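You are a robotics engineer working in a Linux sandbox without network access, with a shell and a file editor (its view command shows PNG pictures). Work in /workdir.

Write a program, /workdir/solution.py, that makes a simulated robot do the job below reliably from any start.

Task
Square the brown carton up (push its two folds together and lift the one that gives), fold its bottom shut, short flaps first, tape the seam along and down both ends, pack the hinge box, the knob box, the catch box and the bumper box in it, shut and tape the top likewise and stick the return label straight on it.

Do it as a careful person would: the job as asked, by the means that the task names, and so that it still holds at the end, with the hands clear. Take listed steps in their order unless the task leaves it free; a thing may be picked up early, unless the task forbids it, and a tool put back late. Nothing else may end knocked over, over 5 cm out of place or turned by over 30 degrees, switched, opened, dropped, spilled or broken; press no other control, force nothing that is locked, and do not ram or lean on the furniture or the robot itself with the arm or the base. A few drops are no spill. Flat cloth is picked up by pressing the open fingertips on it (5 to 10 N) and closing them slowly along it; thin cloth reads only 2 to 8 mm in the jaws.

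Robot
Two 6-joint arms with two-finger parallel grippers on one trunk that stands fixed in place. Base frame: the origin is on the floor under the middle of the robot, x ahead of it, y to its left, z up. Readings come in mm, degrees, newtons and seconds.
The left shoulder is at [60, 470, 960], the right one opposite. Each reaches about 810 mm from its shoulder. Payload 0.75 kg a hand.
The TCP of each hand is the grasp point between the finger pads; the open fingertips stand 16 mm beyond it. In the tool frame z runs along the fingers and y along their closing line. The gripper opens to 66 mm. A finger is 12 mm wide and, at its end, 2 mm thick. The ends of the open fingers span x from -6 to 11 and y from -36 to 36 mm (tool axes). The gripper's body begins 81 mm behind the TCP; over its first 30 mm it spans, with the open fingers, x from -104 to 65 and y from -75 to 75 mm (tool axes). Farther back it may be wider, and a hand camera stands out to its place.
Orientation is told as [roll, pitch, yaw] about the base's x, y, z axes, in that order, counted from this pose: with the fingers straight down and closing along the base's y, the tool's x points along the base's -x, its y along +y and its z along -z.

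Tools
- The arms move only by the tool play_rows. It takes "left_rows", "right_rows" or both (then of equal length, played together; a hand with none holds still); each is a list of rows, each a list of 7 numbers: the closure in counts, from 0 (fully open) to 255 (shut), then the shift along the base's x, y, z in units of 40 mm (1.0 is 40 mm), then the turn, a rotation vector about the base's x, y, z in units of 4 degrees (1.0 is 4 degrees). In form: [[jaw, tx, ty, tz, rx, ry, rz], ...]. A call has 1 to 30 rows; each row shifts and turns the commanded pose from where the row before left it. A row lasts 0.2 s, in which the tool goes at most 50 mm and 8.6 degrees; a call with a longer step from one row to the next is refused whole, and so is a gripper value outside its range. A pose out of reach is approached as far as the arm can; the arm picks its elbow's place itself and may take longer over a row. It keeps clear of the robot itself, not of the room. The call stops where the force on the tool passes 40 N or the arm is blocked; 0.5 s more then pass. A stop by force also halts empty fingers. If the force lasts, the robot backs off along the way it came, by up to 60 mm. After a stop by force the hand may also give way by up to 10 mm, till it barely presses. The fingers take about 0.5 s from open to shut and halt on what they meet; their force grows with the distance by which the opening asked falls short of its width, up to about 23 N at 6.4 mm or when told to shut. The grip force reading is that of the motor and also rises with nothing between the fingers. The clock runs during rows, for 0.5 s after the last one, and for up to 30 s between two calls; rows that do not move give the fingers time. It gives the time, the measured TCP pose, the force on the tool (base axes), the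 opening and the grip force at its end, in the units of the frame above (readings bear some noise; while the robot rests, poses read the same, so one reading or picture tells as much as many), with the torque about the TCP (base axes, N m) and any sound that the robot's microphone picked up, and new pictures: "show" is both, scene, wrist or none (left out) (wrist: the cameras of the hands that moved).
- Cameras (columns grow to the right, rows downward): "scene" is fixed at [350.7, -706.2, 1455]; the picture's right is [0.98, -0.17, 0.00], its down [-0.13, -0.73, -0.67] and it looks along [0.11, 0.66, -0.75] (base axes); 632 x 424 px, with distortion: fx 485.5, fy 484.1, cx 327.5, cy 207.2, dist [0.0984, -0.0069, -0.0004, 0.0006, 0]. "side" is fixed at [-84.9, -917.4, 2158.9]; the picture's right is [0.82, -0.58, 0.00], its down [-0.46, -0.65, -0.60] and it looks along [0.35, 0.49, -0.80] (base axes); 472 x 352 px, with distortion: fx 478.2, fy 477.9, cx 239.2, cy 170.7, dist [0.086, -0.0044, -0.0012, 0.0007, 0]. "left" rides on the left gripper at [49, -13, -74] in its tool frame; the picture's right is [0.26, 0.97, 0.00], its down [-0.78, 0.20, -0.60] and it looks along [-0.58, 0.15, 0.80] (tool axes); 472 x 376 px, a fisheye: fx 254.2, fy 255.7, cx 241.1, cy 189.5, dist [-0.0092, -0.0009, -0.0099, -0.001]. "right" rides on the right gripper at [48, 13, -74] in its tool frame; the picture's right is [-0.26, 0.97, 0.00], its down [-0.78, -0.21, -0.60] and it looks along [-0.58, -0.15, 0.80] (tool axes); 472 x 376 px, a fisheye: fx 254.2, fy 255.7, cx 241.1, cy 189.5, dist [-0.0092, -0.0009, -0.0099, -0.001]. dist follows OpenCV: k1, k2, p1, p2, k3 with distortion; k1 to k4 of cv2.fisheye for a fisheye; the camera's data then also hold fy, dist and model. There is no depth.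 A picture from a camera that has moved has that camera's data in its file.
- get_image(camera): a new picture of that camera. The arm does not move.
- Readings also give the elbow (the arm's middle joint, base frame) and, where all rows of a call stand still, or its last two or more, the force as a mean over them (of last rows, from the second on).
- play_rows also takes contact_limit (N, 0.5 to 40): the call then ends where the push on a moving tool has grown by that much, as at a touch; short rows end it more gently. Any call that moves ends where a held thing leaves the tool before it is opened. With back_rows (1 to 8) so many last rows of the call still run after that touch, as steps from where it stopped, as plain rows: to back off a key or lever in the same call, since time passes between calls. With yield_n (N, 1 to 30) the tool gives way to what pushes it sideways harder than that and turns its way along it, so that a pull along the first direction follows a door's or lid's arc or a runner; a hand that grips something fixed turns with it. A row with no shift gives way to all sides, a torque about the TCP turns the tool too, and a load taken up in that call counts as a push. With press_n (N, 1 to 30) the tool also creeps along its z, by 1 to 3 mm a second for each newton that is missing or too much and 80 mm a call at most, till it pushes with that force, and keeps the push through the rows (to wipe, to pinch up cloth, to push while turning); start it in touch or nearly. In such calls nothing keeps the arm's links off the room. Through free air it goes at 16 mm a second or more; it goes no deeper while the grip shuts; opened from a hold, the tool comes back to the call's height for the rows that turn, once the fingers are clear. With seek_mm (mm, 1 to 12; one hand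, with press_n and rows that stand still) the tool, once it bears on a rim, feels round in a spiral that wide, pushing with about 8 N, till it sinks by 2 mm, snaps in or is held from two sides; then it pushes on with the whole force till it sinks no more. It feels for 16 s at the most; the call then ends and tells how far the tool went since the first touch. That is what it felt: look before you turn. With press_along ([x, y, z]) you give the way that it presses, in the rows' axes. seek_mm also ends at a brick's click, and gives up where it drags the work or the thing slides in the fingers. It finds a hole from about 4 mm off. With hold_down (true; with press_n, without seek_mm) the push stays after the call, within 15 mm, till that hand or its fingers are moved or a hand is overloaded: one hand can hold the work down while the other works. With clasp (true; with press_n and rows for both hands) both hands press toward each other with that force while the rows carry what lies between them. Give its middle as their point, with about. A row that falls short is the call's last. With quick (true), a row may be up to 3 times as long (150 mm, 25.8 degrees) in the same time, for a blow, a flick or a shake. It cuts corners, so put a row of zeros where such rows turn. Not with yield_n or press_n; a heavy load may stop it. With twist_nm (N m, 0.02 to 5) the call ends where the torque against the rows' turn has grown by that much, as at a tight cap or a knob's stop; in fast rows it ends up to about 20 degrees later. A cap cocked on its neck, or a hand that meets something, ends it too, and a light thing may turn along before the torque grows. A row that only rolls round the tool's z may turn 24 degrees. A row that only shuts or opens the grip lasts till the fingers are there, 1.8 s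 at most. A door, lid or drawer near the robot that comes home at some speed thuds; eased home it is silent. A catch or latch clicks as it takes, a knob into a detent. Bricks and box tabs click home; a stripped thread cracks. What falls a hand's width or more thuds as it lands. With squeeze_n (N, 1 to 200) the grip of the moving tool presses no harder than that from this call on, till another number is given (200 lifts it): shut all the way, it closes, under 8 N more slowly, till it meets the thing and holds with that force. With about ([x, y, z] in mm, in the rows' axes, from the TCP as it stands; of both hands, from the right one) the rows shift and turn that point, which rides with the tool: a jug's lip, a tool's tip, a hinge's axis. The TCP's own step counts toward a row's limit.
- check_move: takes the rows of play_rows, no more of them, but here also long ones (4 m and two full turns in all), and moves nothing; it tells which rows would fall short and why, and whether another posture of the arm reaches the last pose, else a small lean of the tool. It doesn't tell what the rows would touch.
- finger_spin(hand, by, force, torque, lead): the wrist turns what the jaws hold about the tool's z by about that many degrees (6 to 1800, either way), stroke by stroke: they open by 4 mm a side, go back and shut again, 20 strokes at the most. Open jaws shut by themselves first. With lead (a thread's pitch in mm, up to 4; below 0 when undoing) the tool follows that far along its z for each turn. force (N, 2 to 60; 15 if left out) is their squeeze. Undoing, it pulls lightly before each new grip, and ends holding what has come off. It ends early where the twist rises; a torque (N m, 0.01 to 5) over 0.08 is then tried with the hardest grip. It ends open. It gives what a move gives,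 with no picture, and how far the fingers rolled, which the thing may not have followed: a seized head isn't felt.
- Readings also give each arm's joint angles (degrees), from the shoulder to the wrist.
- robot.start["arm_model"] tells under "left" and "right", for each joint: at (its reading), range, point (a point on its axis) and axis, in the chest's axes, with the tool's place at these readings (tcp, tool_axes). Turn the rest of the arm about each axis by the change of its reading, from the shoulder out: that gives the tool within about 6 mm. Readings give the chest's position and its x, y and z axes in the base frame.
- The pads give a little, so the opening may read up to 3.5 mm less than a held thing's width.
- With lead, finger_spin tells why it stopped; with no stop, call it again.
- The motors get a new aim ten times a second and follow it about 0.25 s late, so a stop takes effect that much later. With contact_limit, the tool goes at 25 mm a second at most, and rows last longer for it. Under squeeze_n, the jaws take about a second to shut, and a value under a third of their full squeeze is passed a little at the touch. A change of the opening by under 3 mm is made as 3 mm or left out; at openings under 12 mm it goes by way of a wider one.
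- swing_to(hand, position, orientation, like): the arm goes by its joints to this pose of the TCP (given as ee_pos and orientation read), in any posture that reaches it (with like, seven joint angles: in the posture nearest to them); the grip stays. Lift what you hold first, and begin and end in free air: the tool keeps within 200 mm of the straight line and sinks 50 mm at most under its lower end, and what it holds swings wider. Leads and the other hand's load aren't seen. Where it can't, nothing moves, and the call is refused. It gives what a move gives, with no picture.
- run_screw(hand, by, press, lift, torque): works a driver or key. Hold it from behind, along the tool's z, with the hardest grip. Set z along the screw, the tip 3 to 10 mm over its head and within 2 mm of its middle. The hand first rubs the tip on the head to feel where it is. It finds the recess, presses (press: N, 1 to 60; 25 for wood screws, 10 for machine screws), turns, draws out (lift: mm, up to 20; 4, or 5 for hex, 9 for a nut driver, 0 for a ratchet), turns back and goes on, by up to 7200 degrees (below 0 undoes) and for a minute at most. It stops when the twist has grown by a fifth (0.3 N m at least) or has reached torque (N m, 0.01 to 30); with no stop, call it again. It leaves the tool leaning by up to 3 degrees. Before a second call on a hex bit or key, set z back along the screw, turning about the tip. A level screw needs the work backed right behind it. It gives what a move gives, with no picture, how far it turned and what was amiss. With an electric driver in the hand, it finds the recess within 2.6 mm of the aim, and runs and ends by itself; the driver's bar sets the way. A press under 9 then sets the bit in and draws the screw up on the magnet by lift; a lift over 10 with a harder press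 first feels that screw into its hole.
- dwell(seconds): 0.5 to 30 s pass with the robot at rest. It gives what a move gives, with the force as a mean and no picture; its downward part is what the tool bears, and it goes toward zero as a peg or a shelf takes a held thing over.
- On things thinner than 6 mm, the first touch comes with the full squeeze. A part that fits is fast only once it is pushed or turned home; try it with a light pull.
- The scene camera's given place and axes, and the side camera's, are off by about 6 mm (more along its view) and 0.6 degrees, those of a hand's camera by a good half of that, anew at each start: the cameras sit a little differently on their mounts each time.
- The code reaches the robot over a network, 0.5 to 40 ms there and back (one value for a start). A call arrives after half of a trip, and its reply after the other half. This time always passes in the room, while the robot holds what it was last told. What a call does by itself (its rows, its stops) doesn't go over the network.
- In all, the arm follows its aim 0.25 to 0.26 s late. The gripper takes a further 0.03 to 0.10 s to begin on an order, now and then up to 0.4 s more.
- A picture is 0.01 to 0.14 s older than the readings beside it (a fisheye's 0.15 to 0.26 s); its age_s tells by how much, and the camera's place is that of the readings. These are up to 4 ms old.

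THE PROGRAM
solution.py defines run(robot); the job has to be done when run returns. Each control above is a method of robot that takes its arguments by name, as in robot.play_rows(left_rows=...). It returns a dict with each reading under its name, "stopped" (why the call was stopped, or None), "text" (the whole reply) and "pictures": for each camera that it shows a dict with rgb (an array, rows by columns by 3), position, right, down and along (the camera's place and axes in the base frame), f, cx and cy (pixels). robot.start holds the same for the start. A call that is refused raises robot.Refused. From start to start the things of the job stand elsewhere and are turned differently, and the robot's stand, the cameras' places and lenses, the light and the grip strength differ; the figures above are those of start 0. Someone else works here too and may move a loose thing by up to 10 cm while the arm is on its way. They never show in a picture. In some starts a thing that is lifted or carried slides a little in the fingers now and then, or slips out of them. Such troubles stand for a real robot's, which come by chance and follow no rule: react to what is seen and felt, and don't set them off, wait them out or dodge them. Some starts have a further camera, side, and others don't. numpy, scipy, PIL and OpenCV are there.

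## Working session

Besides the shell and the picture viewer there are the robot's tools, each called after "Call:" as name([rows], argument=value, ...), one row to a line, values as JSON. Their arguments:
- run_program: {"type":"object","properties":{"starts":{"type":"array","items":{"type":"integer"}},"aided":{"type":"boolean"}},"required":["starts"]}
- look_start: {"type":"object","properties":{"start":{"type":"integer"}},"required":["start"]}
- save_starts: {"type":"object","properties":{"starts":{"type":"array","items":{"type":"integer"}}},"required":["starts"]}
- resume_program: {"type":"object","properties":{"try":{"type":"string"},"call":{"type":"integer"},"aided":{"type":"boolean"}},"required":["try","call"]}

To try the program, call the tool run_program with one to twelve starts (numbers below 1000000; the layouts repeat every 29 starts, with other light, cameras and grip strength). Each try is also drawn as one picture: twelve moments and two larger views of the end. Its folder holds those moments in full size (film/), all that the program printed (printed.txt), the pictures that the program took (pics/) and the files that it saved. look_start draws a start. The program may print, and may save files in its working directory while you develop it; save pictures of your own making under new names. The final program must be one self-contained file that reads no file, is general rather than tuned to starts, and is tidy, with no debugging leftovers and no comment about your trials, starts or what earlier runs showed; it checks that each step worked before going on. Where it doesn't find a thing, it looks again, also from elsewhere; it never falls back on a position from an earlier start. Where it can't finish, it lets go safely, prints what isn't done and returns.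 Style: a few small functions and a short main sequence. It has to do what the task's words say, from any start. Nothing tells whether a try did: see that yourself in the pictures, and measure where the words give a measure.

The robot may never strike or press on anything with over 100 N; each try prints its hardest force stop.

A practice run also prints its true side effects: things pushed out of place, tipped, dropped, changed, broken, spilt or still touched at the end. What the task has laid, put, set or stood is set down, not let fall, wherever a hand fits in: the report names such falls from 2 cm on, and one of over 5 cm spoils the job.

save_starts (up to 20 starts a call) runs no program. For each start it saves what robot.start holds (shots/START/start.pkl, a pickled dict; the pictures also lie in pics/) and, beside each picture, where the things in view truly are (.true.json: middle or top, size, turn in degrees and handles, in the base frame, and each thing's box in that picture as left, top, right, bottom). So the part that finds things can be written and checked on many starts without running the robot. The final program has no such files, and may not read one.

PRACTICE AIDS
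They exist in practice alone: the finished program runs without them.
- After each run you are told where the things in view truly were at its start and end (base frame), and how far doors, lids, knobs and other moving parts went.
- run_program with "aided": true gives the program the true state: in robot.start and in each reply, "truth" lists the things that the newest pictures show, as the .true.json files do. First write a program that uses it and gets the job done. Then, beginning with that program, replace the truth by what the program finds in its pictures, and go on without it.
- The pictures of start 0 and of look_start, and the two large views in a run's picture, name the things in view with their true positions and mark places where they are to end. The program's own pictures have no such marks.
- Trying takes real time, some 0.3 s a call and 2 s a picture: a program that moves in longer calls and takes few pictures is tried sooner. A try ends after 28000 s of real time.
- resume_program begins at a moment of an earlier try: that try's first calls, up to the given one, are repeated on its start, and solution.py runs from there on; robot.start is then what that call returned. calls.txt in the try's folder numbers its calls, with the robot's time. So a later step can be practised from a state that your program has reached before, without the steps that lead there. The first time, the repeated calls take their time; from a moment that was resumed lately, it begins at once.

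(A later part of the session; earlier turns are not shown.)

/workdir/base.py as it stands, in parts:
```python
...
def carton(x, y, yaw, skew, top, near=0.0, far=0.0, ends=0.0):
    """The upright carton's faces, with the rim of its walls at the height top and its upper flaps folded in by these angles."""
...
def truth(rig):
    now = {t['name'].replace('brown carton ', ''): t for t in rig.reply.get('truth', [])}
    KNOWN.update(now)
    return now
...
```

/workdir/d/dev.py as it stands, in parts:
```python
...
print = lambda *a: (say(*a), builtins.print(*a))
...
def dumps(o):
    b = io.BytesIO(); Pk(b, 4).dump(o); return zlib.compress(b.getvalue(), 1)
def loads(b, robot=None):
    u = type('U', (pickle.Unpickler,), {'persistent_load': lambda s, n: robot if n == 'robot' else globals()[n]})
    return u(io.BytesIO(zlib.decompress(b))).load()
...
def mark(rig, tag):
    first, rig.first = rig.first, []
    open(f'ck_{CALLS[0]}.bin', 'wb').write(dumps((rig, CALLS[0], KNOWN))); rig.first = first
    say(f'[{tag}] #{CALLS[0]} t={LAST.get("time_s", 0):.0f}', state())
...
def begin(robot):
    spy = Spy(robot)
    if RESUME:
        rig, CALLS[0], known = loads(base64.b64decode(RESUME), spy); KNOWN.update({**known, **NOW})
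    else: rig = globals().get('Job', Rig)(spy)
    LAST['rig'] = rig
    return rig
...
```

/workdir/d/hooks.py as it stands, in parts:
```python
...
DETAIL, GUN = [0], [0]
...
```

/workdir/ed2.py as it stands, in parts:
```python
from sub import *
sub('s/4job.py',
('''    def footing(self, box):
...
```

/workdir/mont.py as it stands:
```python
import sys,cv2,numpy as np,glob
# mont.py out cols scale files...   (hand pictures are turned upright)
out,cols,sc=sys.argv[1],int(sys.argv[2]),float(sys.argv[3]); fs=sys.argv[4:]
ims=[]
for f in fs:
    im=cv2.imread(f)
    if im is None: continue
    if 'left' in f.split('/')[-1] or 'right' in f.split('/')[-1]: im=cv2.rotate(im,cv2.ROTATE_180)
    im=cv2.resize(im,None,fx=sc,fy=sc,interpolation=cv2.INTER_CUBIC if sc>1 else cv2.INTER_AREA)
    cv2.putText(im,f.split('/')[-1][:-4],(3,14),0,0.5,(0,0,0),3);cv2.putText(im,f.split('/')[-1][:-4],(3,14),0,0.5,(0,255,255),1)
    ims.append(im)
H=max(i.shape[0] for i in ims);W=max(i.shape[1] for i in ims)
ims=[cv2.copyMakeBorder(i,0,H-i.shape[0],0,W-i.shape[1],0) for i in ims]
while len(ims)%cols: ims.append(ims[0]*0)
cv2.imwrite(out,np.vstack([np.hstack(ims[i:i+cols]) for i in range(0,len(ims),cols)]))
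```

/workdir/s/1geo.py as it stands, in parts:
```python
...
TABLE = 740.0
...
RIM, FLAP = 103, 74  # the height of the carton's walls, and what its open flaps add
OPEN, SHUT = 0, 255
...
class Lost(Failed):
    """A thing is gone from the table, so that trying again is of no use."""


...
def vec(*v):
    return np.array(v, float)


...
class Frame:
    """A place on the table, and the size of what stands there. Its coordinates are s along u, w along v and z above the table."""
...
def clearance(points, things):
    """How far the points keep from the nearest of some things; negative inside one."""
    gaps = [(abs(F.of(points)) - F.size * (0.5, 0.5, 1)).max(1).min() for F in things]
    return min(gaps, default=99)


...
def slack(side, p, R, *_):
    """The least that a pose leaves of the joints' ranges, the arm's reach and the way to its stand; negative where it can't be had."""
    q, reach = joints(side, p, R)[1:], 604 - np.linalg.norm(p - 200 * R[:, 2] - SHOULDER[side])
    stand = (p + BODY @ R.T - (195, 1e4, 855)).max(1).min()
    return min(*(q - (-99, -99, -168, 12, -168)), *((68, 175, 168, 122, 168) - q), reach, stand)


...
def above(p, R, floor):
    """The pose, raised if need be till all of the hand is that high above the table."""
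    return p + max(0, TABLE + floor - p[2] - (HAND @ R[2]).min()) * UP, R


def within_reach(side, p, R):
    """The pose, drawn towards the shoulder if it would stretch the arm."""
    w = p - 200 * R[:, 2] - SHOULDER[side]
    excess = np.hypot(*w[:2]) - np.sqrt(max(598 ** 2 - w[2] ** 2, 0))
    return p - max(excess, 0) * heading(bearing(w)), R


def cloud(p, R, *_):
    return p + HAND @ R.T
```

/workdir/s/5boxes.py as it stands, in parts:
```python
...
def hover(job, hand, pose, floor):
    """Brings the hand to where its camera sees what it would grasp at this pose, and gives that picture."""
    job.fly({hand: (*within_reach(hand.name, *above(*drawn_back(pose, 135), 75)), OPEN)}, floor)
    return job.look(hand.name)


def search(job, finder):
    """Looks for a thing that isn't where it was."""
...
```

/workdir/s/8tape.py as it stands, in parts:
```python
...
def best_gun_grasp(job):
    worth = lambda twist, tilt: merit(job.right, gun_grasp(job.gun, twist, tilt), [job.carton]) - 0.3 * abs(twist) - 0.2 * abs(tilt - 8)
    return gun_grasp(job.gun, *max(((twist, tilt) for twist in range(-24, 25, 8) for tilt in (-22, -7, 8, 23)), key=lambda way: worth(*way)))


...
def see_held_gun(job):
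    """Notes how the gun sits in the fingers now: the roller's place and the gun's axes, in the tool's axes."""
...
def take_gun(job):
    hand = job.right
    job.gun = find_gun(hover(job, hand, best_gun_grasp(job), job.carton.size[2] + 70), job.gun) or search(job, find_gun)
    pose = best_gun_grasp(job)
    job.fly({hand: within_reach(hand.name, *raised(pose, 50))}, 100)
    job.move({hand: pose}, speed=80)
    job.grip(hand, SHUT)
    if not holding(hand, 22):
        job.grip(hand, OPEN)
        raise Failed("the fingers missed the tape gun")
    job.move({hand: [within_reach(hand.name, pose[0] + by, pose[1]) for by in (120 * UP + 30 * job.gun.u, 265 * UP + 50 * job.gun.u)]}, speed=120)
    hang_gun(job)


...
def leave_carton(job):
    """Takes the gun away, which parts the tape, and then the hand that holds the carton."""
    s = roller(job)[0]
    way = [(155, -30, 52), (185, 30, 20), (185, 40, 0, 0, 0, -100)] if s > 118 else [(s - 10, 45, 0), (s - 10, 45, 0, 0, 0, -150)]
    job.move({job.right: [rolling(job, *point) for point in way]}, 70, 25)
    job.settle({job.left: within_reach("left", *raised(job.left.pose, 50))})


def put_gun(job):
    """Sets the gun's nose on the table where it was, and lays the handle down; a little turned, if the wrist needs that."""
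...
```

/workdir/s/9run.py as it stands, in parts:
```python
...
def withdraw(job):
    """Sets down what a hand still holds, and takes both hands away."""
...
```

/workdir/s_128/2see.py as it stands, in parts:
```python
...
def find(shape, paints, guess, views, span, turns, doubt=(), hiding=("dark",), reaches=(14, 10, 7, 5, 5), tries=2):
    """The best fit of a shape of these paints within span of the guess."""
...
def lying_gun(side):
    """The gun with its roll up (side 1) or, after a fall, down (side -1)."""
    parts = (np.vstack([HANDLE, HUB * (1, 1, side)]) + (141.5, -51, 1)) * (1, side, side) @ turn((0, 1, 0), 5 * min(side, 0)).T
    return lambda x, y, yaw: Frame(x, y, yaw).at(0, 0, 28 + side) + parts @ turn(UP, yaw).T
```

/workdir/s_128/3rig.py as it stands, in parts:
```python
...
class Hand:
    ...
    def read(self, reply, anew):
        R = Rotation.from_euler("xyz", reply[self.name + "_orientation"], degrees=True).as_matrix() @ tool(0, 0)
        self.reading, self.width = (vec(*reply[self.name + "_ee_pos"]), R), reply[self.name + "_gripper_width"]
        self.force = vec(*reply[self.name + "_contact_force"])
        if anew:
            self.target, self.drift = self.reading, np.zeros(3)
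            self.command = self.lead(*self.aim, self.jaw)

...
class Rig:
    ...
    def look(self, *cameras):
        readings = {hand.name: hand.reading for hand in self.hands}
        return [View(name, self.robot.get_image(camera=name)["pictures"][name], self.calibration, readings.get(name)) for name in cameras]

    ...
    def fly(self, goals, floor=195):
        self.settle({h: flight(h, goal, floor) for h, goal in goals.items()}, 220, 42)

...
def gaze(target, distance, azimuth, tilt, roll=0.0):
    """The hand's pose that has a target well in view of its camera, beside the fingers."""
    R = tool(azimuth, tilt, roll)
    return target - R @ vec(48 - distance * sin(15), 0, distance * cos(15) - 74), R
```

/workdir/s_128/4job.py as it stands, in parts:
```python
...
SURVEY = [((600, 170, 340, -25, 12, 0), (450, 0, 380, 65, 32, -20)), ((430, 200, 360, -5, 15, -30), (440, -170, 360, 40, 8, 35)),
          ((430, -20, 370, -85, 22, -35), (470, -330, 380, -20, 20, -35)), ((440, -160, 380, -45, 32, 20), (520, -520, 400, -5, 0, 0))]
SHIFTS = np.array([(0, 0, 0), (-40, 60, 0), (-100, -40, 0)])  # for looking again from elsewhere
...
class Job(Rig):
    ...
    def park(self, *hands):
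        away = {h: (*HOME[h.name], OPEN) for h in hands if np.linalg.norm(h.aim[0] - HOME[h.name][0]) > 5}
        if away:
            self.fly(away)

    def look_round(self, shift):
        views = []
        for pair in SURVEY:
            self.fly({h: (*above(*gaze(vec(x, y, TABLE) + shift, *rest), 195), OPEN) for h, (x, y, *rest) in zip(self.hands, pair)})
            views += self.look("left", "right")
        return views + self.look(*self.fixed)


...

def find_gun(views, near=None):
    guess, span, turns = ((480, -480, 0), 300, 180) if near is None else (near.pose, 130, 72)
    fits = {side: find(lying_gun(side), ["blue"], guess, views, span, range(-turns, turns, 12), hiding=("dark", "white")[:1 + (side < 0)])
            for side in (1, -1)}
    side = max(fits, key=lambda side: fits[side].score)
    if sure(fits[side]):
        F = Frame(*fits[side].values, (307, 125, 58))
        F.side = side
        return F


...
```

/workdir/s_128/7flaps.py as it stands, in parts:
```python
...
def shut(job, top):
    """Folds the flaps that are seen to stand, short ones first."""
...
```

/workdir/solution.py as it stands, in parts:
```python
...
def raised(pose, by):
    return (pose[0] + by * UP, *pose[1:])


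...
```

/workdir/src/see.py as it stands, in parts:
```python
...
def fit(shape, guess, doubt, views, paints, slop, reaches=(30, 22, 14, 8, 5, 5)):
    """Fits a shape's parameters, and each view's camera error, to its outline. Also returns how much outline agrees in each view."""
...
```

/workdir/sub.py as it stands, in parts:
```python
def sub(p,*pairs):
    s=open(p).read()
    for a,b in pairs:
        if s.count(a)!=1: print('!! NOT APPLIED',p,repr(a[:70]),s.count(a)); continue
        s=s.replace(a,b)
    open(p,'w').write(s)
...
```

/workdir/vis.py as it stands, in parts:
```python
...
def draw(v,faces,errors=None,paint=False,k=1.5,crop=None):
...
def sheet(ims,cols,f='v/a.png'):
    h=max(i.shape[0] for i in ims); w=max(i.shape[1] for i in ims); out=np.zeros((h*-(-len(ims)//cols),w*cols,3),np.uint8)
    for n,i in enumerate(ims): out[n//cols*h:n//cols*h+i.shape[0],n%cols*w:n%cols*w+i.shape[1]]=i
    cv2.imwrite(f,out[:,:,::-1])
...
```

```bash
cd /workdir; sed -n 1,26p d/hooks.py; cat vis.py | head -40; grep -n "^def scan" -A24 s/2see.py; grep -n "^class Fit" -A48 s/2see.py
```

```text
def _flat():
    t = KNOWN['back wall']; u = unit(np.cross(UP, t['axis'])); u *= -np.sign(u[1]); c = vec(*t['centre']) - 75 * u
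    return vec(*c[:2], bearing(u))
def _obj(n):
    t = KNOWN.get(n); return t and vec(*t.get('centre', t.get('top'))[:2], t['yaw'])
FINDS, FITS = [0], []
_find = find
def find(*a, **k):
    f = _find(*a, **k); LAST['fit'] = f; FITS.append(f)
    return f
def hook_find(name, truth):
    if name not in globals(): return
    f = globals()[name]
    def w(*a, **k):
        FITS.clear(); FINDS[0] += 1; blob = dumps((name, a, k, NOW)); r = f(*a, **k); fit = LAST['fit']
        open(f'find_{CALLS[0]}_{FINDS[0]}.bin', 'wb').write(blob)
        try: t = truth(*a)
        except Exception: t = None
        F = r[0] if isinstance(r, tuple) else r
        fit = max(FITS, key=lambda f: f.score)
        d = None if t is None or F is None else F.pose - t
        if d is not None: d[2] = wrap(d[2], 0, 180)
        if F is None or d is None or name not in QUIET or abs(d).max() > 15 or fit.share < (0.5 if name == 'find_feeder' else 0.8):
            say(f'  #{CALLS[0]}_{FINDS[0]}', name[5:], a[0] if isinstance(a[0], str) else '', F and fm(F.pose), 'err', d is not None and fm(d), '%.2f/%d' % (fit.share, fit.agreed), fm(fit.values[3:]))
        return r
    globals()[name] = w
import glob,json,pickle,time
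exec(''.join(open(f).read() for f in sorted(glob.glob('/workdir/s/[0-8]*.py'))))
from geo import loadpic,start
from geo import truth as shot_truth
np.set_printoptions(precision=1,suppress=True,linewidth=200)
CAM={'left':vec(49,-13,-74),'right':vec(48,13,-74)}
CAX={'left':np.array([[.26,.97,0],[-.78,.2,-.6],[-.58,.15,.8]]),'right':np.array([[-.26,.97,0],[-.78,-.21,-.6],[-.58,-.15,.8]])}
def as_view(n,c,cal):
    c={k:(np.array(x) if isinstance(x,list) else x) for k,x in c.items()}; read=None
    if n in CAM:
        U,_,Vt=np.linalg.svd(np.array([c[k] for k in ('right','down','along')]).T@CAX[n]); R=U@Vt; read=(c['position']-R@CAM[n],R)
    return View(n,c,cal,read)
def load(f,cal): return as_view(f[:-4].split('_')[-1],loadpic(f),cal)
COL=np.uint8([(0,128,128),(30,30,30),(170,120,70),(255,120,0),(255,255,0),(255,0,0),(0,0,255),(0,200,0),(100,130,30),(255,255,255)])
def draw(v,faces,errors=None,paint=False,k=1.5,crop=None):
    im=cv2.resize(COL[v.paint] if paint else np.uint8(v.rgb),None,fx=k,fy=k,interpolation=cv2.INTER_NEAREST if paint else cv2.INTER_CUBIC)
    if faces is not None:
        px=v.pixels(rim(faces),errors).reshape(-1,2)
        for p in px:
            if abs(p).max()<2000: cv2.circle(im,(int((p[0]+.5)*k),int((p[1]+.5)*k)),1 if k>1.2 else 0,(255,0,255),-1)
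        if crop:
            c=np.clip(np.median(px,0)*k-crop/2,0,np.maximum(vec(*im.shape[1::-1])-crop,0)).astype(int); im=im[c[1]:c[1]+crop,c[0]:c[0]+crop]
    return im
def sheet(ims,cols,f='v/a.png'):
    h=max(i.shape[0] for i in ims); w=max(i.shape[1] for i in ims); out=np.zeros((h*-(-len(ims)//cols),w*cols,3),np.uint8)
    for n,i in enumerate(ims): out[n//cols*h:n//cols*h+i.shape[0],n%cols*w:n%cols*w+i.shape[1]]=i
    cv2.imwrite(f,out[:,:,::-1])
def true_flat(T):
    t=T['brown carton back wall']; u=unit(np.cross(UP,t['axis'])); u*=-np.sign(u[1]); c=vec(*t['centre'])-75*u; return vec(*c[:2],bearing(u))
_p=print
exec(open('/workdir/d/dev.py').read()); print=_p; say=_p
np.set_printoptions(precision=1,suppress=True,linewidth=200)
def survey_data(s,run='068'):
    V,K=loads(open(f'/workdir/runs/{run}_start{s}/views.bin','rb').read()); return V,{**shot_truth(s),**K}
155:def scan(shape, guess, span, turns, views, evidence, cell=5):
156-    """Likely poses of a shape, best first: its shadow as cast from each camera is slid over that picture's plan of the table."""
157-    faces = shape(*guess)
158-    level, half = faces[..., 2].mean(), int(1.6 * abs(faces[..., :2] - guess[:2]).max() / cell) + 4
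159-    steps = cell * np.arange(-(span // cell) - half, span // cell + half + 1)
160-    grid = np.dstack(np.broadcast_arrays(guess[0] + steps, guess[1] + steps[:, None], level))
161-    plans, found = [sample(seen, view.pixels(grid)) for view, seen in zip(views, evidence)], []
162-    for by in turns:
163-        pose, score = guess + by * np.eye(len(guess))[2], 0
164-        faces = shape(*pose)
165-        for view, plan in zip(views, plans):
166-            eye, mask = view.place()[0], np.zeros((2 * half + 1,) * 2, np.float32)
167-            shadow = eye + (faces - eye) * (eye[2] - level) / np.maximum(eye[2] - faces[..., 2:], 20)
168-            for face in (shadow[..., :2] - guess[:2]) / cell + half:
169-                cv2.fillPoly(mask, [np.int32(8 * face)], 1, shift=3)
170-            ring = cv2.dilate(mask, np.ones((7, 7))) - mask
171-            score = score + cv2.matchTemplate(plan, mask - ring * np.float32(min(1, mask.sum() / (ring.sum() + 1))), cv2.TM_CCORR)
172-        _, best, _, place = cv2.minMaxLoc(score)
173-        pose[:2] += cell * (vec(*place) - span // cell)
174-        found.append((best, pose))
175-    return [pose for _, pose in sorted(found, key=lambda f: -f[0])]
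176-
177-
178-def find(shape, paints, guess, views, span, turns, doubt=(), hiding=("dark",), reaches=(14, 10, 7, 5, 5), tries=2):
179-    """The best fit of a shape of these paints within span of the guess."""
124:class Fit:
125-    """A shape's parameters, fitted to its outline in some views together with the calibration and a little play in each view."""
126-
127-    def __init__(self, shape, guess, doubt, views, evidence, reaches=(30, 22, 14, 8, 5, 5)):
128-        self.calibration, n = views[0].calibration, len(guess)
129-        prior = np.r_[guess, self.calibration.errors.ravel(), np.zeros(6 * len(views))]
130-        trust = block_diag(np.diag((vec(*doubt) + 1e-3) ** -2), self.calibration.trust, np.diag(np.tile([1.0] * 3 + [16] * 3, len(views))))
131-        spread = np.zeros((len(views), 12, len(prior)))
132-        for i, view in enumerate(views):
133-            spread[i, :, n + 12 * CAMERAS.index(view.camera):][:, :12] = np.eye(12)
134-            spread[i, :6, n + 48 + 6 * i:][:, :6] = np.eye(6)
135-        x = prior.copy()
136-        for reach in reaches:
137-            outlines = [rim(shape(*x[:n] + 0.01 * e)) for e in np.eye(n + 1, n, -1)]
138-            found = [match(view, seen, view.pixels(outlines[0], to @ x), reach) for view, seen, to in zip(views, evidence, spread)]
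139-            parts = [slopes_of(view, outlines, to @ x, f) for view, to, f in zip(views, spread, found)]
140-            slopes = np.vstack([s @ np.vstack([np.eye(n, len(x)), to]) for (_, s), to in zip(parts, spread)])
141-            base, share, step = np.concatenate([b for b, _ in parts]), np.concatenate([f[3] for f in found]), np.zeros(len(x))
142-            for _ in range(6):
143-                weighted = slopes.T * share / 6 / (1 + ((base + slopes @ step) / (0.3 * reach)) ** 2) ** 2
144-                step = -np.linalg.solve(weighted @ slopes + trust, weighted @ base + trust @ (x - prior))
145-            x += step
146-        covariance = np.linalg.inv(weighted @ slopes + trust)
147-        self.values, self.errors, self.covariance = x[:n], x[n:n + 48].reshape(4, 12), covariance[n:n + 48, n:n + 48]
148-        self.agreed, self.plain = sum(f[4] for f in found)
149-        self.score, self.share = 2 * self.agreed - self.plain, self.agreed / (self.plain + 1)
150-
151-    def learn(self):
152-        self.calibration.errors, self.calibration.trust = self.errors, np.linalg.inv(self.covariance)
153-
154-
155-def scan(shape, guess, span, turns, views, evidence, cell=5):
156-    """Likely poses of a shape, best first: its shadow as cast from each camera is slid over that picture's plan of the table."""
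157-    faces = shape(*guess)
158-    level, half = faces[..., 2].mean(), int(1.6 * abs(faces[..., :2] - guess[:2]).max() / cell) + 4
159-    steps = cell * np.arange(-(span // cell) - half, span // cell + half + 1)
160-    grid = np.dstack(np.broadcast_arrays(guess[0] + steps, guess[1] + steps[:, None], level))
161-    plans, found = [sample(seen, view.pixels(grid)) for view, seen in zip(views, evidence)], []
162-    for by in turns:
163-        pose, score = guess + by * np.eye(len(guess))[2], 0
164-        faces = shape(*pose)
165-        for view, plan in zip(views, plans):
166-            eye, mask = view.place()[0], np.zeros((2 * half + 1,) * 2, np.float32)
167-            shadow = eye + (faces - eye) * (eye[2] - level) / np.maximum(eye[2] - faces[..., 2:], 20)
168-            for face in (shadow[..., :2] - guess[:2]) / cell + half:
169-                cv2.fillPoly(mask, [np.int32(8 * face)], 1, shift=3)
170-            ring = cv2.dilate(mask, np.ones((7, 7))) - mask
171-            score = score + cv2.matchTemplate(plan, mask - ring * np.float32(min(1, mask.sum() / (ring.sum() + 1))), cv2.TM_CCORR)
172-        _, best, _, place = cv2.minMaxLoc(score)
```

```bash
cd /workdir; cat > t_gf.py <<'E'
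from vis import *
import sys
ims=[]
for f in sys.argv[1:]:
    name,a,k,now=loads(open(f,'rb').read()); views=a[0]
    fits={side: find(lying_gun(side), ["blue"], (480,-480,0), views, 300, range(-180,180,12), hiding=("dark","white")[:1+(side<0)]) for side in (1,-1)}
    print(f[5:],[(s,x.values,round(x.share,2),int(x.agreed)) for s,x in fits.items()])
    side=max(fits,key=lambda s:fits[s].score); fit=fits[side]
    ims+=[draw(v,lying_gun(side)(*fit.values),k=1.3,crop=260) for v in views[:9]]
sheet(ims,9)
E
python3 t_gf.py runs/129_start183/find_214_29.bin runs/129_start183/find_228_30.bin runs/129_start151/find_216_28.bin $(ls runs/129_start189/find_* | sort -t_ -k3 -n | tail -2 | head -1); sed -n '/DROP/,$p' runs/129_start189/log.txt | cut -c1-150; sed -n '/DROP/,$p' runs/129_start151/log.txt | cut -c1-150
```

```text
129_start183/find_214_29.bin [(1, array([ 449.2, -227.3, -134.5]), np.float64(0.51), 203), (-1, array([ 454.5, -234.1, -118.6]), np.float64(0.24), 103)]
129_start183/find_228_30.bin [(1, array([ 448.8, -227.5, -134.7]), np.float64(0.65), 281), (-1, array([ 439.6, -190.4, -136.2]), np.float64(0.44), 184)]
129_start151/find_216_28.bin [(1, array([ 523.5, -320.6,  -99.1]), np.float64(0.14), 46), (-1, array([ 665., -210., -120.]), np.float64(0.0), 0)]
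129_start189/find_159_23.bin [(1, array([ 572.3, -338.8,  -81.5]), np.float64(0.44), 149), (-1, array([ 541.3, -342.7,  -85. ]), np.float64(0.45), 153)]
DROP out 0.1 468,-494,1073 None
  FAILED lay_tape dropped
[lay_tape] #115 t=223  Kbf=91 fbf=91 lbf=98 lw=88 rbf=98 carton:309,-139,866 y-49 t90 inside:367,-88,911 y-49
Trying again: dropped.
  #131_21 gun  None err False 0.00/0 
  #145_22 gun  None err False 0.40/161 
  #159_23 gun  None err False 0.45/153 
  #173_24 gun  None err False 0.51/194 
  FAILED take_gun a thing is no longer to be found on the table
[take_gun] #173 t=307  Kbf=53 fbf=48 lbf=98 lw=87 rbf=97 carton:247,-158,866 y-56 t90
LOST a thing is no longer to be found on the table
DROP out 0.1 469,-496,1072 None
  FAILED lay_tape dropped
[lay_tape] #172 t=342  Kbf=90 fbf=90 lbf=97 lw=87 rbf=97 carton:330,-133,866 y-48 t90 inside:388,-82,911 y-48
Trying again: dropped.
  #188_26 gun  None err False 0.00/0 
  #202_27 gun  None err False 0.00/0 
  #216_28 gun  None err False 0.00/0 
  #230_29 gun  None err False 0.33/125 
  FAILED take_gun a thing is no longer to be found on the table
[take_gun] #230 t=425  Kbf=53 fbf=53 lbf=96 lw=87 rbf=97 carton:321,-128,866 y-48 t90
LOST a thing is no longer to be found on the table
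```

View /workdir/v/a.png

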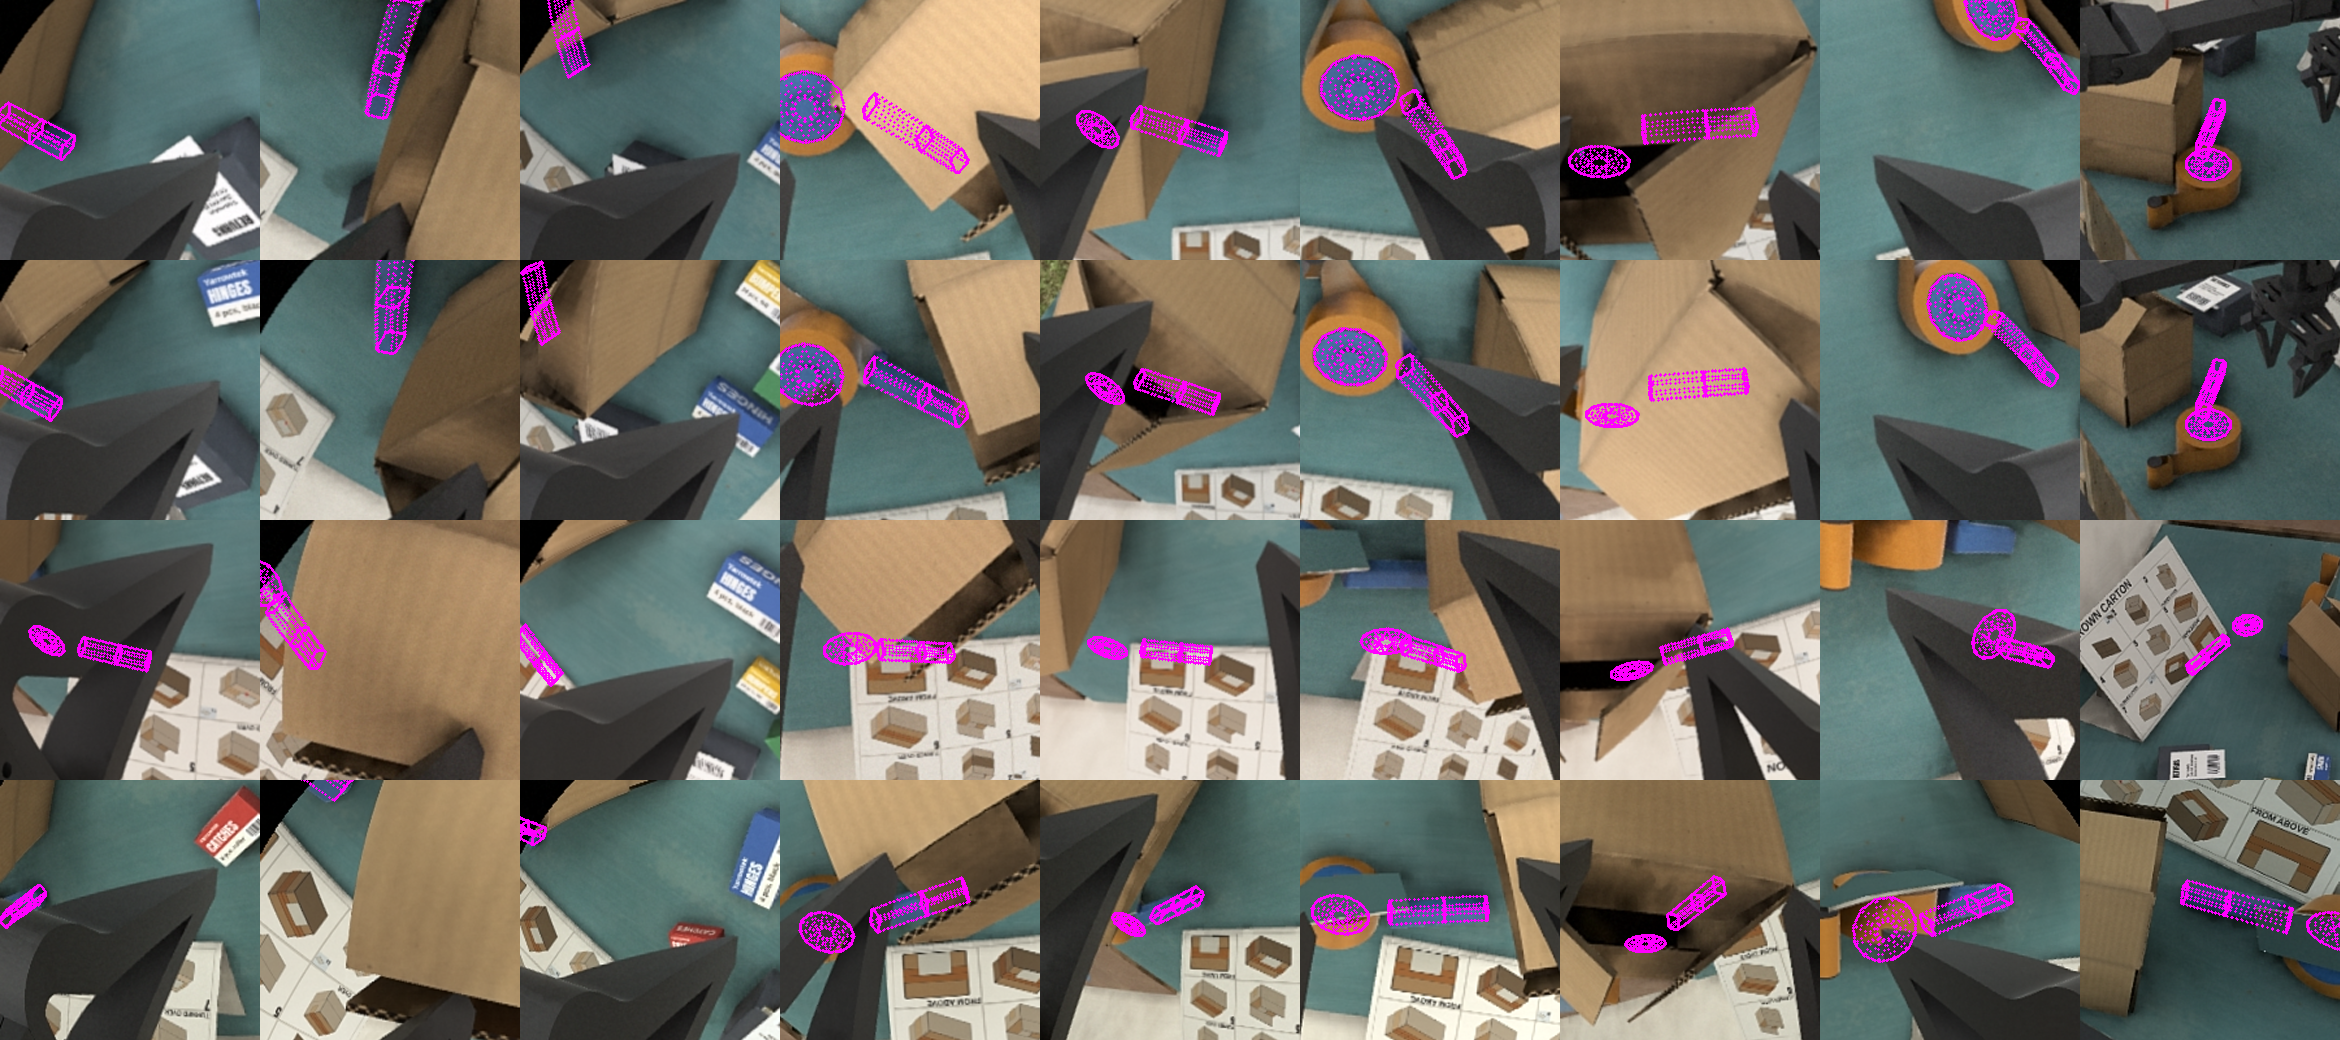

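```bash
cd /workdir; python3 - <<'E'
from sub import *
sub('s/4job.py',
 ('''        views = []
        for pair in SURVEY:
            self.fly({h: (*above(*gaze(vec(x, y, TABLE) + shift, *rest), 195), OPEN) for h, (x, y, *rest) in zip(self.hands, pair)})
''', '''        views, floor = [], max(195, self.carton.size[2] + 92) if self.carton else 195
        for pair in SURVEY:
            poses = [above(*gaze(vec(x, y, TABLE) + shift, *rest), floor) for x, y, *rest in pair]
            self.fly({h: (*within_reach(h.name, *pose), OPEN) for h, pose in zip(self.hands, poses)}, floor)
'''),
 ('def find_gun(views, near=None):', 'def find_gun(views, near=None, hiding=("dark",)):'),
 ('hiding=("dark", "white")[:1 + (side < 0)])', 'hiding=hiding + ("white",) * (side < 0))'))
sub('s/8tape.py',
 ('''    job.gun = find_gun(hover(job, hand, best_gun_grasp(job), job.carton.size[2] + 70), job.gun) or search(job, find_gun)
''', '''    seen = find_gun(hover(job, hand, best_gun_grasp(job), job.carton.size[2] + 70), job.gun)
    job.gun = seen or search(job, lambda views: find_gun(views, None, ("dark", "card")))
'''))
E
grep -n "^PAINTS\|^CARD\|def shows" -A3 s/2see.py | cut -c1-200; grep -n "__len__\|__bool__" s/*.py
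cat > t_gf2.py <<'E'
from vis import *
import sys
for floor in (195,249,269):
    out=[]
    for shift in SHIFTS:
        for pair in SURVEY:
            for side,(x,y,*rest) in zip(('left','right'),pair):
                p=above(*gaze(vec(x,y,TABLE)+shift,*rest),floor); q=within_reach(side,*p)
                out.append((np.linalg.norm(p[0]-q[0]),slack(side,*q)))
    out=np.array(out); print(floor,'pulled',out[:,0].round(),'least slack',out[:,1].min())
for f in sys.argv[1:]:
    name,a,k,now=loads(open(f,'rb').read())
    if name!='find_gun': continue
    views=a[0]
    for hid in (("dark",),("dark","card")):
        fits={side: find(lying_gun(side), ["blue"], (480,-480,0), views, 300, range(-180,180,12), hiding=hid+("white",)*(side<0)) for side in (1,-1)}
        print(f[5:],len(hid),[(s,x.values,float(round(x.share,2)),int(x.agreed)) for s,x in fits.items()])
E
python3 t_gf2.py runs/129_start183/find_214_29.bin runs/129_start183/find_228_30.bin runs/129_start151/find_230_29.bin runs/129_start189/find_173_24.bin runs/129_start189/find_145_22.bin runs/129_start151/find_14_7.bin
```

```text
6:PAINTS = {"table": [(-.29, 0), (-.21, -.01)], "dark": [(0, 0), (-.06, .08), (.05, -.09)], "card": [(.19, -.28), (.26, -.41)],
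7-          "orange": [(.4, -.53), (.42, -.8)], "yellow": [(.21, -.95), (.18, -.68)], "red": [(.7, -.08)], "blue": [(-.4, .42), (-.22, .3)],
8-          "green": [(-.47, -.35), (-.28, -.2)], "grass": [(0, -.33), (-.03, -.6), (-.04, -.82), (.08, -.48)], "white": []}
9:CARD = ("card", "orange")
10-CAMERAS = ("left", "right", "scene", "side")
11-
12-
--
53:    def shows(self, paints, hiding=("dark",)):
54-        """1 where the picture has one of the paints, 0 where something may hide them, else -1."""
55-        return np.float32([1 if name in paints else 0 if name in hiding else -1 for name in PAINTS])[self.paint]
56-
195 pulled [0. 0. 0. 0. 0. 0. 0. 0. 0. 0. 0. 0. 0. 0. 0. 0. 0. 0. 0. 0. 0. 0. 0. 0.] least slack 24.0792366443958
249 pulled [0. 0. 0. 0. 0. 0. 0. 0. 0. 0. 0. 0. 0. 0. 0. 0. 0. 0. 0. 0. 0. 0. 0. 0.] least slack 30.875191472313546
269 pulled [0. 0. 0. 0. 0. 0. 0. 0. 0. 0. 0. 0. 0. 0. 0. 0. 0. 0. 0. 0. 0. 0. 0. 0.] least slack 30.875191472313546
129_start183/find_214_29.bin 1 [(1, array([ 449.2, -227.3, -134.5]), 0.51, 203), (-1, array([ 454.5, -234.1, -118.6]), 0.24, 103)]
129_start183/find_214_29.bin 2 [(1, array([ 449.2, -227.5, -134.4]), 0.92, 180), (-1, array([ 454.2, -234.1, -118.6]), 0.37, 92)]
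129_start183/find_228_30.bin 1 [(1, array([ 448.8, -227.5, -134.7]), 0.65, 281), (-1, array([ 439.6, -190.4, -136.2]), 0.44, 184)]
129_start183/find_228_30.bin 2 [(1, array([ 448.7, -227.5, -134.8]), 0.94, 264), (-1, array([ 440.4, -190. , -136.3]), 0.69, 178)]
129_start151/find_230_29.bin 1 [(1, array([ 551.6, -310.5,  -79.9]), 0.29, 118), (-1, array([ 526.3, -324.3,  -84.2]), 0.33, 125)]
129_start151/find_230_29.bin 2 [(1, array([ 488.9, -175.2,  101.1]), 0.55, 94), (-1, array([ 479.4, -220.5,  -16.5]), 0.16, 11)]
129_start189/find_173_24.bin 1 [(1, array([ 583.9, -334.3,  -74.5]), 0.51, 193), (-1, array([ 553.5, -339.2,  -80.4]), 0.51, 194)]
129_start189/find_173_24.bin 2 [(1, array([ 584.5, -333.4,  -74. ]), 0.64, 189), (-1, array([ 553.6, -339. ,  -80.4]), 0.69, 191)]
129_start189/find_145_22.bin 1 [(1, array([ 566.4, -339.8,  -85.2]), 0.4, 161), (-1, array([ 535. , -338.7,  -89.6]), 0.38, 151)]
129_start189/find_145_22.bin 2 [(1, array([ 566.3, -326.1,  -85.1]), 0.51, 142), (-1, array([ 535.9, -338.5,  -89.1]), 0.52, 149)]
129_start151/find_14_7.bin 1 [(1, array([ 597. , -466.3,   36.6]), 0.94, 250), (-1, array([ 618.3, -494.2,   42.5]), 0.66, 164)]
129_start151/find_14_7.bin 2 [(1, array([ 596.8, -466.3,   36.7]), 0.96, 235), (-1, array([ 618.5, -494.6,   42.2]), 0.71, 166)]
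```

```bash
cd /workdir; python3 - <<'E'
from sub import *
sub('s/4job.py',
 ('''            poses = [above(*gaze(vec(x, y, TABLE) + shift, *rest), floor) for x, y, *rest in pair]
            self.fly({h: (*within_reach(h.name, *pose), OPEN) for h, pose in zip(self.hands, poses)}, floor)
''', '''            self.fly({h: (*above(*gaze(vec(x, y, TABLE) + shift, *rest), floor), OPEN) for h, (x, y, *rest) in zip(self.hands, pair)}, floor)
'''))
E
cat > e/sr.py <<'E'
def run(robot):
    job = begin(robot)
    leave_carton(job); withdraw(job)
    try:
        shut(job, RIM + FLAP); job.park(job.left); mark(job, 'before')
        take_gun(job); see_held_gun(job); put_gun(job); print('GUN BACK')
    except Failed as e:
        print('FAILED', e)
    withdraw(job); job.look('scene'); mark(job, 'after')
GUN[0] = 0; cv2.setNumThreads(1)
E
./mk.sh e/sr.py 129_start183 184; sed -n 182,186p runs/129_start183/calls.txt
```

```text
182 360.3 s dwell
183 360.3 s get_image
184 360.4 s get_image
185 367.0 s play_rows
186 369.2 s play_rows
```

Call:
resume_program(try="129_start183", call=184, aided=true)

```text
start 183: the program ran to its end; ended at 436 s after 39 calls; force stops 1, the hardest at 42 N; side effects: none; picture: runs/130_start183/film.png
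truly, at the start (base frame, mm): brown carton middle [445.0, -271.0, 742.0], turned -114.0 degrees; hinge box middle [611.0, -68.0, 755.0], turned 145.0 degrees; brown carton inside top [405.0, -253.0, 818.0], turned -114.0 degrees; knob box middle [355.0, -51.0, 760.0], turned -116.0 degrees; catch box middle [462.0, 58.0, 754.0], turned 1.0 degrees; bumper box middle [452.0, -29.0, 752.0], turned 103.0 degrees; return label middle [623.0, 65.0, 815.0], turned -73.0 degrees; brown carton back wall middle [385.0, -408.0, 751.0], turned to 178.0 degrees (shut 90.0, open 0.0); brown carton back top flap middle [466.0, -444.0, 751.0], turned to 0.0 degrees (shut 90.0, open 0.0); brown carton back bottom flap middle [303.0, -372.0, 751.0], turned to 0.0 degrees (shut 90.0, open 0.0); brown carton right wall middle [370.0, -440.0, 744.0], turned to 2.0 degrees (shut 90.0, open 0.0); brown carton left wall middle [460.0, -239.0, 748.0], turned to 2.0 degrees (shut 90.0, open 0.0); brown carton front top flap middle [526.0, -307.0, 742.0], turned to 0.0 degrees (shut 90.0, open 0.0); brown carton front bottom flap middle [364.0, -235.0, 742.0], turned to 0.0 degrees (shut 90.0, open 0.0); brown carton right top flap middle [448.0, -474.0, 744.0], turned to -0.0 degrees (shut 90.0, open 0.0); brown carton left top flap middle [537.0, -273.0, 748.0], turned to 0.0 degrees (shut 90.0, open 0.0)
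truly, at the end (base frame, mm): brown carton middle [315.0, -106.0, 866.0], turned -35.0 degrees; hinge box middle [484.0, 203.0, 755.0], turned 90.0 degrees; brown carton inside top [359.0, -43.0, 911.0], turned -35.0 degrees; knob box middle [395.0, 243.0, 760.0], turned -90.0 degrees; catch box middle [306.0, 249.0, 754.0], turned -90.0 degrees; bumper box middle [333.0, 163.0, 752.0], turned 89.0 degrees; return label middle [623.0, 65.0, 815.0], turned -73.0 degrees; blue tape gun middle [447.0, -229.0, 769.0], turned -135.0 degrees; brown carton front bottom flap middle [333.0, -81.0, 940.0], turned to 53.0 degrees (shut 90.0, open 0.0); brown carton back bottom flap middle [393.0, -8.0, 943.0], turned to 47.9 degrees (shut 90.0, open 0.0); brown carton right bottom flap middle [423.0, -87.0, 907.0], turned to 100.1 degrees (shut 90.0, open 0.0); brown carton left bottom flap middle [301.0, -4.0, 909.0], turned to 96.8 degrees (shut 90.0, open 0.0); brown carton left wall middle [271.0, 20.0, 866.0], turned to 87.4 degrees (shut 90.0, open 0.0); brown carton right wall middle [453.0, -110.0, 866.0], turned to 87.4 degrees (shut 90.0, open 0.0); brown carton back wall middle [409.0, 15.0, 866.0], turned to 92.6 degrees (shut 90.0, open 0.0); brown carton front top flap middle [315.0, -107.0, 778.0], turned to -1.0 degrees (shut 90.0, open 0.0)
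truly, parts that move: brown carton back wall turns from 90 (shut) to 0 (open) degrees: 178 at the start, 45 to 178 on the way, 92.6 at the end; brown carton back top flap turns from 90 (shut) to 0 (open) degrees: 0 at the start, 0 to 7.5 on the way, 1.5 at the end; brown carton back bottom flap turns from 90 (shut) to 0 (open) degrees: 0 at the start, -10.6 to 91.1 on the way, 47.9 at the end; brown carton right wall turns from 90 (shut) to 0 (open) degrees: 2 at the start, 2 to 135 on the way, 87.4 at the end; brown carton left wall turns from 90 (shut) to 0 (open) degrees: 2 at the start, 2 to 135 on the way, 87.4 at the end; brown carton front top flap turns from 90 (shut) to 0 (open) degrees: 0 at the start, -1.9 to 3.2 on the way, -1 at the end; brown carton front bottom flap turns from 90 (shut) to 0 (open) degrees: 0 at the start, -2.5 to 90.9 on the way, 53 at the end; brown carton right top flap turns from 90 (shut) to 0 (open) degrees: -0 at the start, -0 to 1.4 on the way, 1.2 at the end
FAILED a move was stopped: stopped in row 4 (right hand): the force on the tool passed its limit at 42 N (the readings are from after the stop); the commanded pose is now the measured one
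```

```bash
cd /workdir; cp s_128/solution_tidy.txt solution.py; cut -c1-190 runs/130_start183/log.txt; tail -22 runs/130_start183/calls.txt | tr '\n' ';'; python3 mont.py v/a.png 4 0.7 runs/130_start183/film/0[4-9]* runs/130_start183/film/1*
```

```text
[before] #198 t=388  Kbf=53 fbf=53 lbf=97 lw=87 rbf=100 carton:312,-141,866 y-49 t90 inside:370,-90,911 y-49
  #200_2 gun  None err False 0.00/0 
  #217 STOP ['take_gun:6', 'run:5'] stopped in row 4 (right hand): the force on the tool passed its limit at 42 N (the readings are from after the stop); the commande
  FAILED take_gun a move was stopped: stopped in row 4 (right hand): the force on the tool passed its limit at 42 N (the readings are from after the stop); the commanded pose is now the meas
[take_gun] #217 t=423  Kbf=52 Ktf=5 fbf=53 ftf=-2 rbf=108 rw=87 carton:313,-104,866 y-37 t90 inside:359,-43,911 y-37
FAILED a move was stopped: stopped in row 4 (right hand): the force on the tool passed its limit at 42 N (the readings are from after the stop); the commanded pose is now the measured one
[after] #223 t=436  Kbf=48 fbf=53 lbf=97 lw=87 rbf=100 carton:315,-106,866 y-35 t90 inside:359,-43,911 y-35
202 399.4 s get_image;203 399.4 s get_image;204 403.3 s play_rows;205 403.3 s get_image;206 403.3 s get_image;207 407.2 s play_rows;208 407.2 s get_image;209 407.2 s get_image;210 410.3 s play_rows;211 410.3 s get_image;212 410.4 s get_image;213 410.4 s get_image;214 410.5 s get_image;215 416.1 s play_rows;216 422.3 s play_rows;217 423.4 s play_rows;218 424.6 s play_rows;219 426.1 s play_rows;220 427.2 s play_rows;221 429.4 s play_rows;222 435.6 s play_rows;223 435.6 s get_image;
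```

View /workdir/v/a.png

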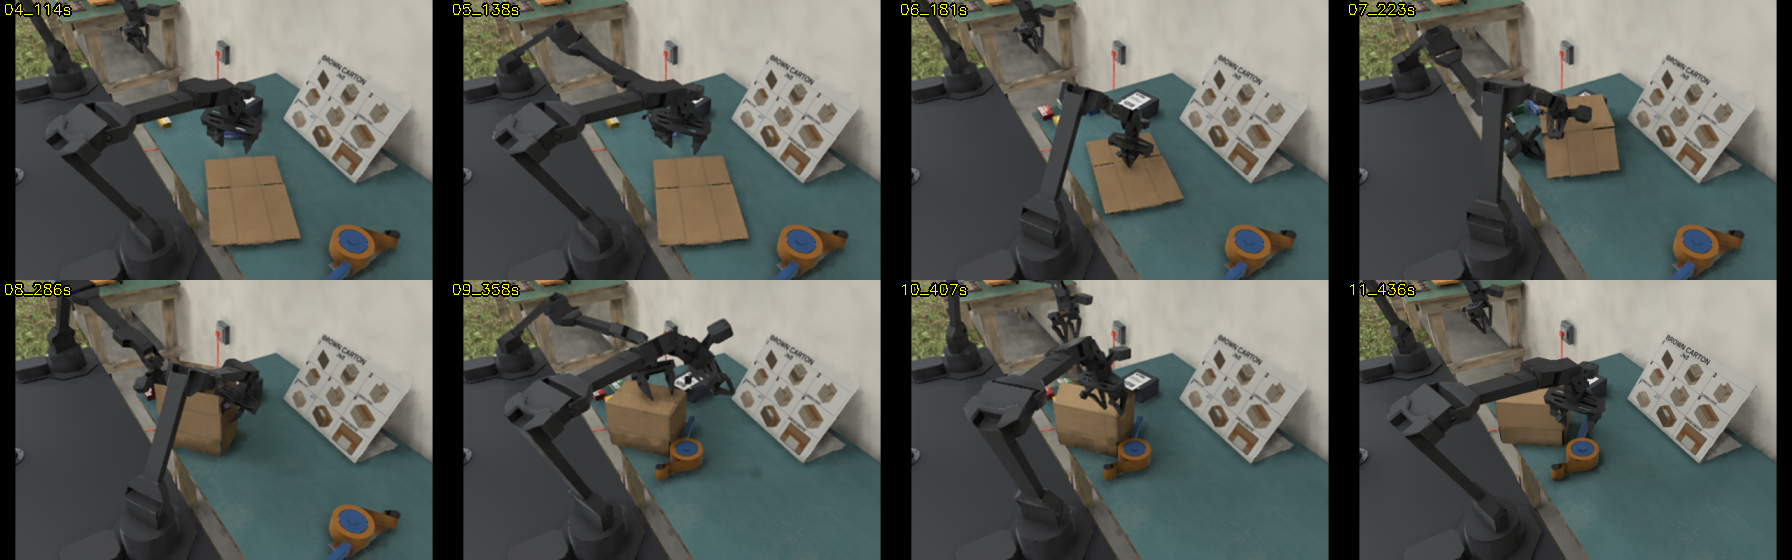

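```bash
cd /workdir; python3 - <<'E'
from sub import *
sub('s/8tape.py',
 ('''    pose = best_gun_grasp(job)
    job.fly({hand: within_reach(hand.name, *raised(pose, 50))}, 100)
''', '''    pose = best_gun_grasp(job)
    if clearance(cloud(*pose), [job.carton]) < -5:
        raise Lost("the tape gun has fallen too close to the carton to be taken")
    job.fly({hand: within_reach(hand.name, *raised(pose, 50))}, 100)
'''))
sub('s/1geo.py', ('A thing is gone from the table, so that trying again is of no use.', 'A thing is gone or cannot be got at, so that trying again is of no use.'))
E
grep -n "^def clearance" -A8 s/1geo.py
python3 - <<'E'
import json,re,glob
exec(''.join(open(f).read() for f in sorted(glob.glob('/workdir/s/[0-8]*.py'))).replace('say(','(lambda *a:0)('))
class J: pass
def c(g,carton):
    j=J(); j.right=J(); j.right.name='right'; j.gun=Frame(*g,(307,125,58)); j.gun.side=1; j.carton=Frame(*carton,(227,157,177))
    return round(float(clearance(cloud(*best_gun_grasp(j)),[j.carton])))
print('fallen',c((449,-227,-134.5),(370,-90,-49)))
print('normal',[c(g,(410,-125,-55)) for g in ((484,-442,-17),(451,-473,20),(400,-440,-30),(400,-440,30),(484,-342,-17),(451,-373,20))])
for l in open('runs/130_start183/truth.jsonl'):
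    r=json.loads(l); s=json.dumps(r)
    m=re.search(r'"brown carton": \{[^}]*?"centre": (\[[^\]]*\])',s) or re.search(r'"name": "brown carton",[^}]*?"centre": (\[[^\]]*\])',s)
    print(s[:12],m and m.group(1),end='; ')
E
python3 tidy.py solution.py; python3 -m py_compile solution.py; echo; diff solution.py s_128/solution_tidy.txt
```

```text
109:def clearance(points, things):
110-    """How far the points keep from the nearest of some things; negative inside one."""
111-    gaps = [(abs(F.of(points)) - F.size * (0.5, 0.5, 1)).max(1).min() for F in things]
112-    return min(gaps, default=99)
113-
114-
115-def gap(F, things):
116-    return min(clearance(F.footprint(), things), *(clearance(thing.footprint(), [F]) for thing in things))
117-
fallen -46
normal [66, 137, 91, 133, 12, 78]
{"call": 185 [313.0, -141.0, 866.0]; {"call": 186 [313.0, -141.0, 866.0]; {"call": 187 [312.0, -141.0, 866.0]; {"call": 188 [312.0, -141.0, 866.0]; {"call": 189 [312.0, -141.0, 866.0]; {"call": 190 [312.0, -141.0, 866.0]; {"call": 191 [312.0, -141.0, 866.0]; {"call": 192 [312.0, -141.0, 866.0]; {"call": 193 [312.0, -141.0, 866.0]; {"call": 194 [312.0, -141.0, 866.0]; {"call": 195 [312.0, -141.0, 866.0]; {"call": 196 [312.0, -141.0, 866.0]; {"call": 197 [312.0, -141.0, 866.0]; {"call": 198 [312.0, -141.0, 866.0]; {"call": 199 [312.0, -141.0, 866.0]; {"call": 200 [312.0, -141.0, 866.0]; {"call": 201 [312.0, -141.0, 866.0]; {"call": 202 [312.0, -141.0, 866.0]; {"call": 203 [312.0, -141.0, 866.0]; {"call": 204 [312.0, -141.0, 866.0]; {"call": 205 [312.0, -141.0, 866.0]; {"call": 206 [312.0, -141.0, 866.0]; {"call": 207 [312.0, -141.0, 866.0]; {"call": 208 [312.0, -141.0, 866.0]; {"call": 209 [312.0, -141.0, 866.0]; {"call": 210 [312.0, -141.0, 866.0]; {"call": 211 [312.0, -141.0, 866.0]; {"call":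 212 [312.0, -141.0, 866.0]; {"call": 213 [312.0, -141.0, 866.0]; {"call": 214 [312.0, -141.0, 866.0]; {"call": 215 [312.0, -141.0, 866.0]; {"call": 216 [310.0, -108.0, 866.0]; {"call": 217 [313.0, -104.0, 866.0]; {"call": 218 [313.0, -104.0, 867.0]; {"call": 219 [313.0, -105.0, 866.0]; {"call": 220 [313.0, -106.0, 866.0]; {"call": 221 [315.0, -106.0, 866.0]; {"call": 222 [315.0, -106.0, 866.0]; {"call": 223 [315.0, -106.0, 866.0]; 
27c27
<     """A thing is gone or cannot be got at, so that trying again is of no use."""
---
>     """A thing is gone from the table, so that trying again is of no use."""
611c611
<         views, floor = [], max(195, self.carton.size[2] + 92) if self.carton else 195
---
>         views = []
613c613
<             self.fly({h: (*above(*gaze(vec(x, y, TABLE) + shift, *rest), floor), OPEN) for h, (x, y, *rest) in zip(self.hands, pair)}, floor)
---
>             self.fly({h: (*above(*gaze(vec(x, y, TABLE) + shift, *rest), 195), OPEN) for h, (x, y, *rest) in zip(self.hands, pair)})
647c647
< def find_gun(views, near=None, hiding=("dark",)):
---
> def find_gun(views, near=None):
649c649
<     fits = {side: find(lying_gun(side), ["blue"], guess, views, span, range(-turns, turns, 12), hiding=hiding + ("white",) * (side < 0))
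---
>     fits = {side: find(lying_gun(side), ["blue"], guess, views, span, range(-turns, turns, 12), hiding=("dark", "white")[:1 + (side < 0)])
1370,1371c1370
<     seen = find_gun(hover(job, hand, best_gun_grasp(job), job.carton.size[2] + 70), job.gun)
<     job.gun = seen or search(job, lambda views: find_gun(views, None, ("dark", "card")))
---
>     job.gun = find_gun(hover(job, hand, best_gun_grasp(job), job.carton.size[2] + 70), job.gun) or search(job, find_gun)
1373,1374d1371
<     if clearance(cloud(*pose), [job.carton]) < -5:
<         raise Lost("the tape gun has fallen too close to the carton to be taken")
```

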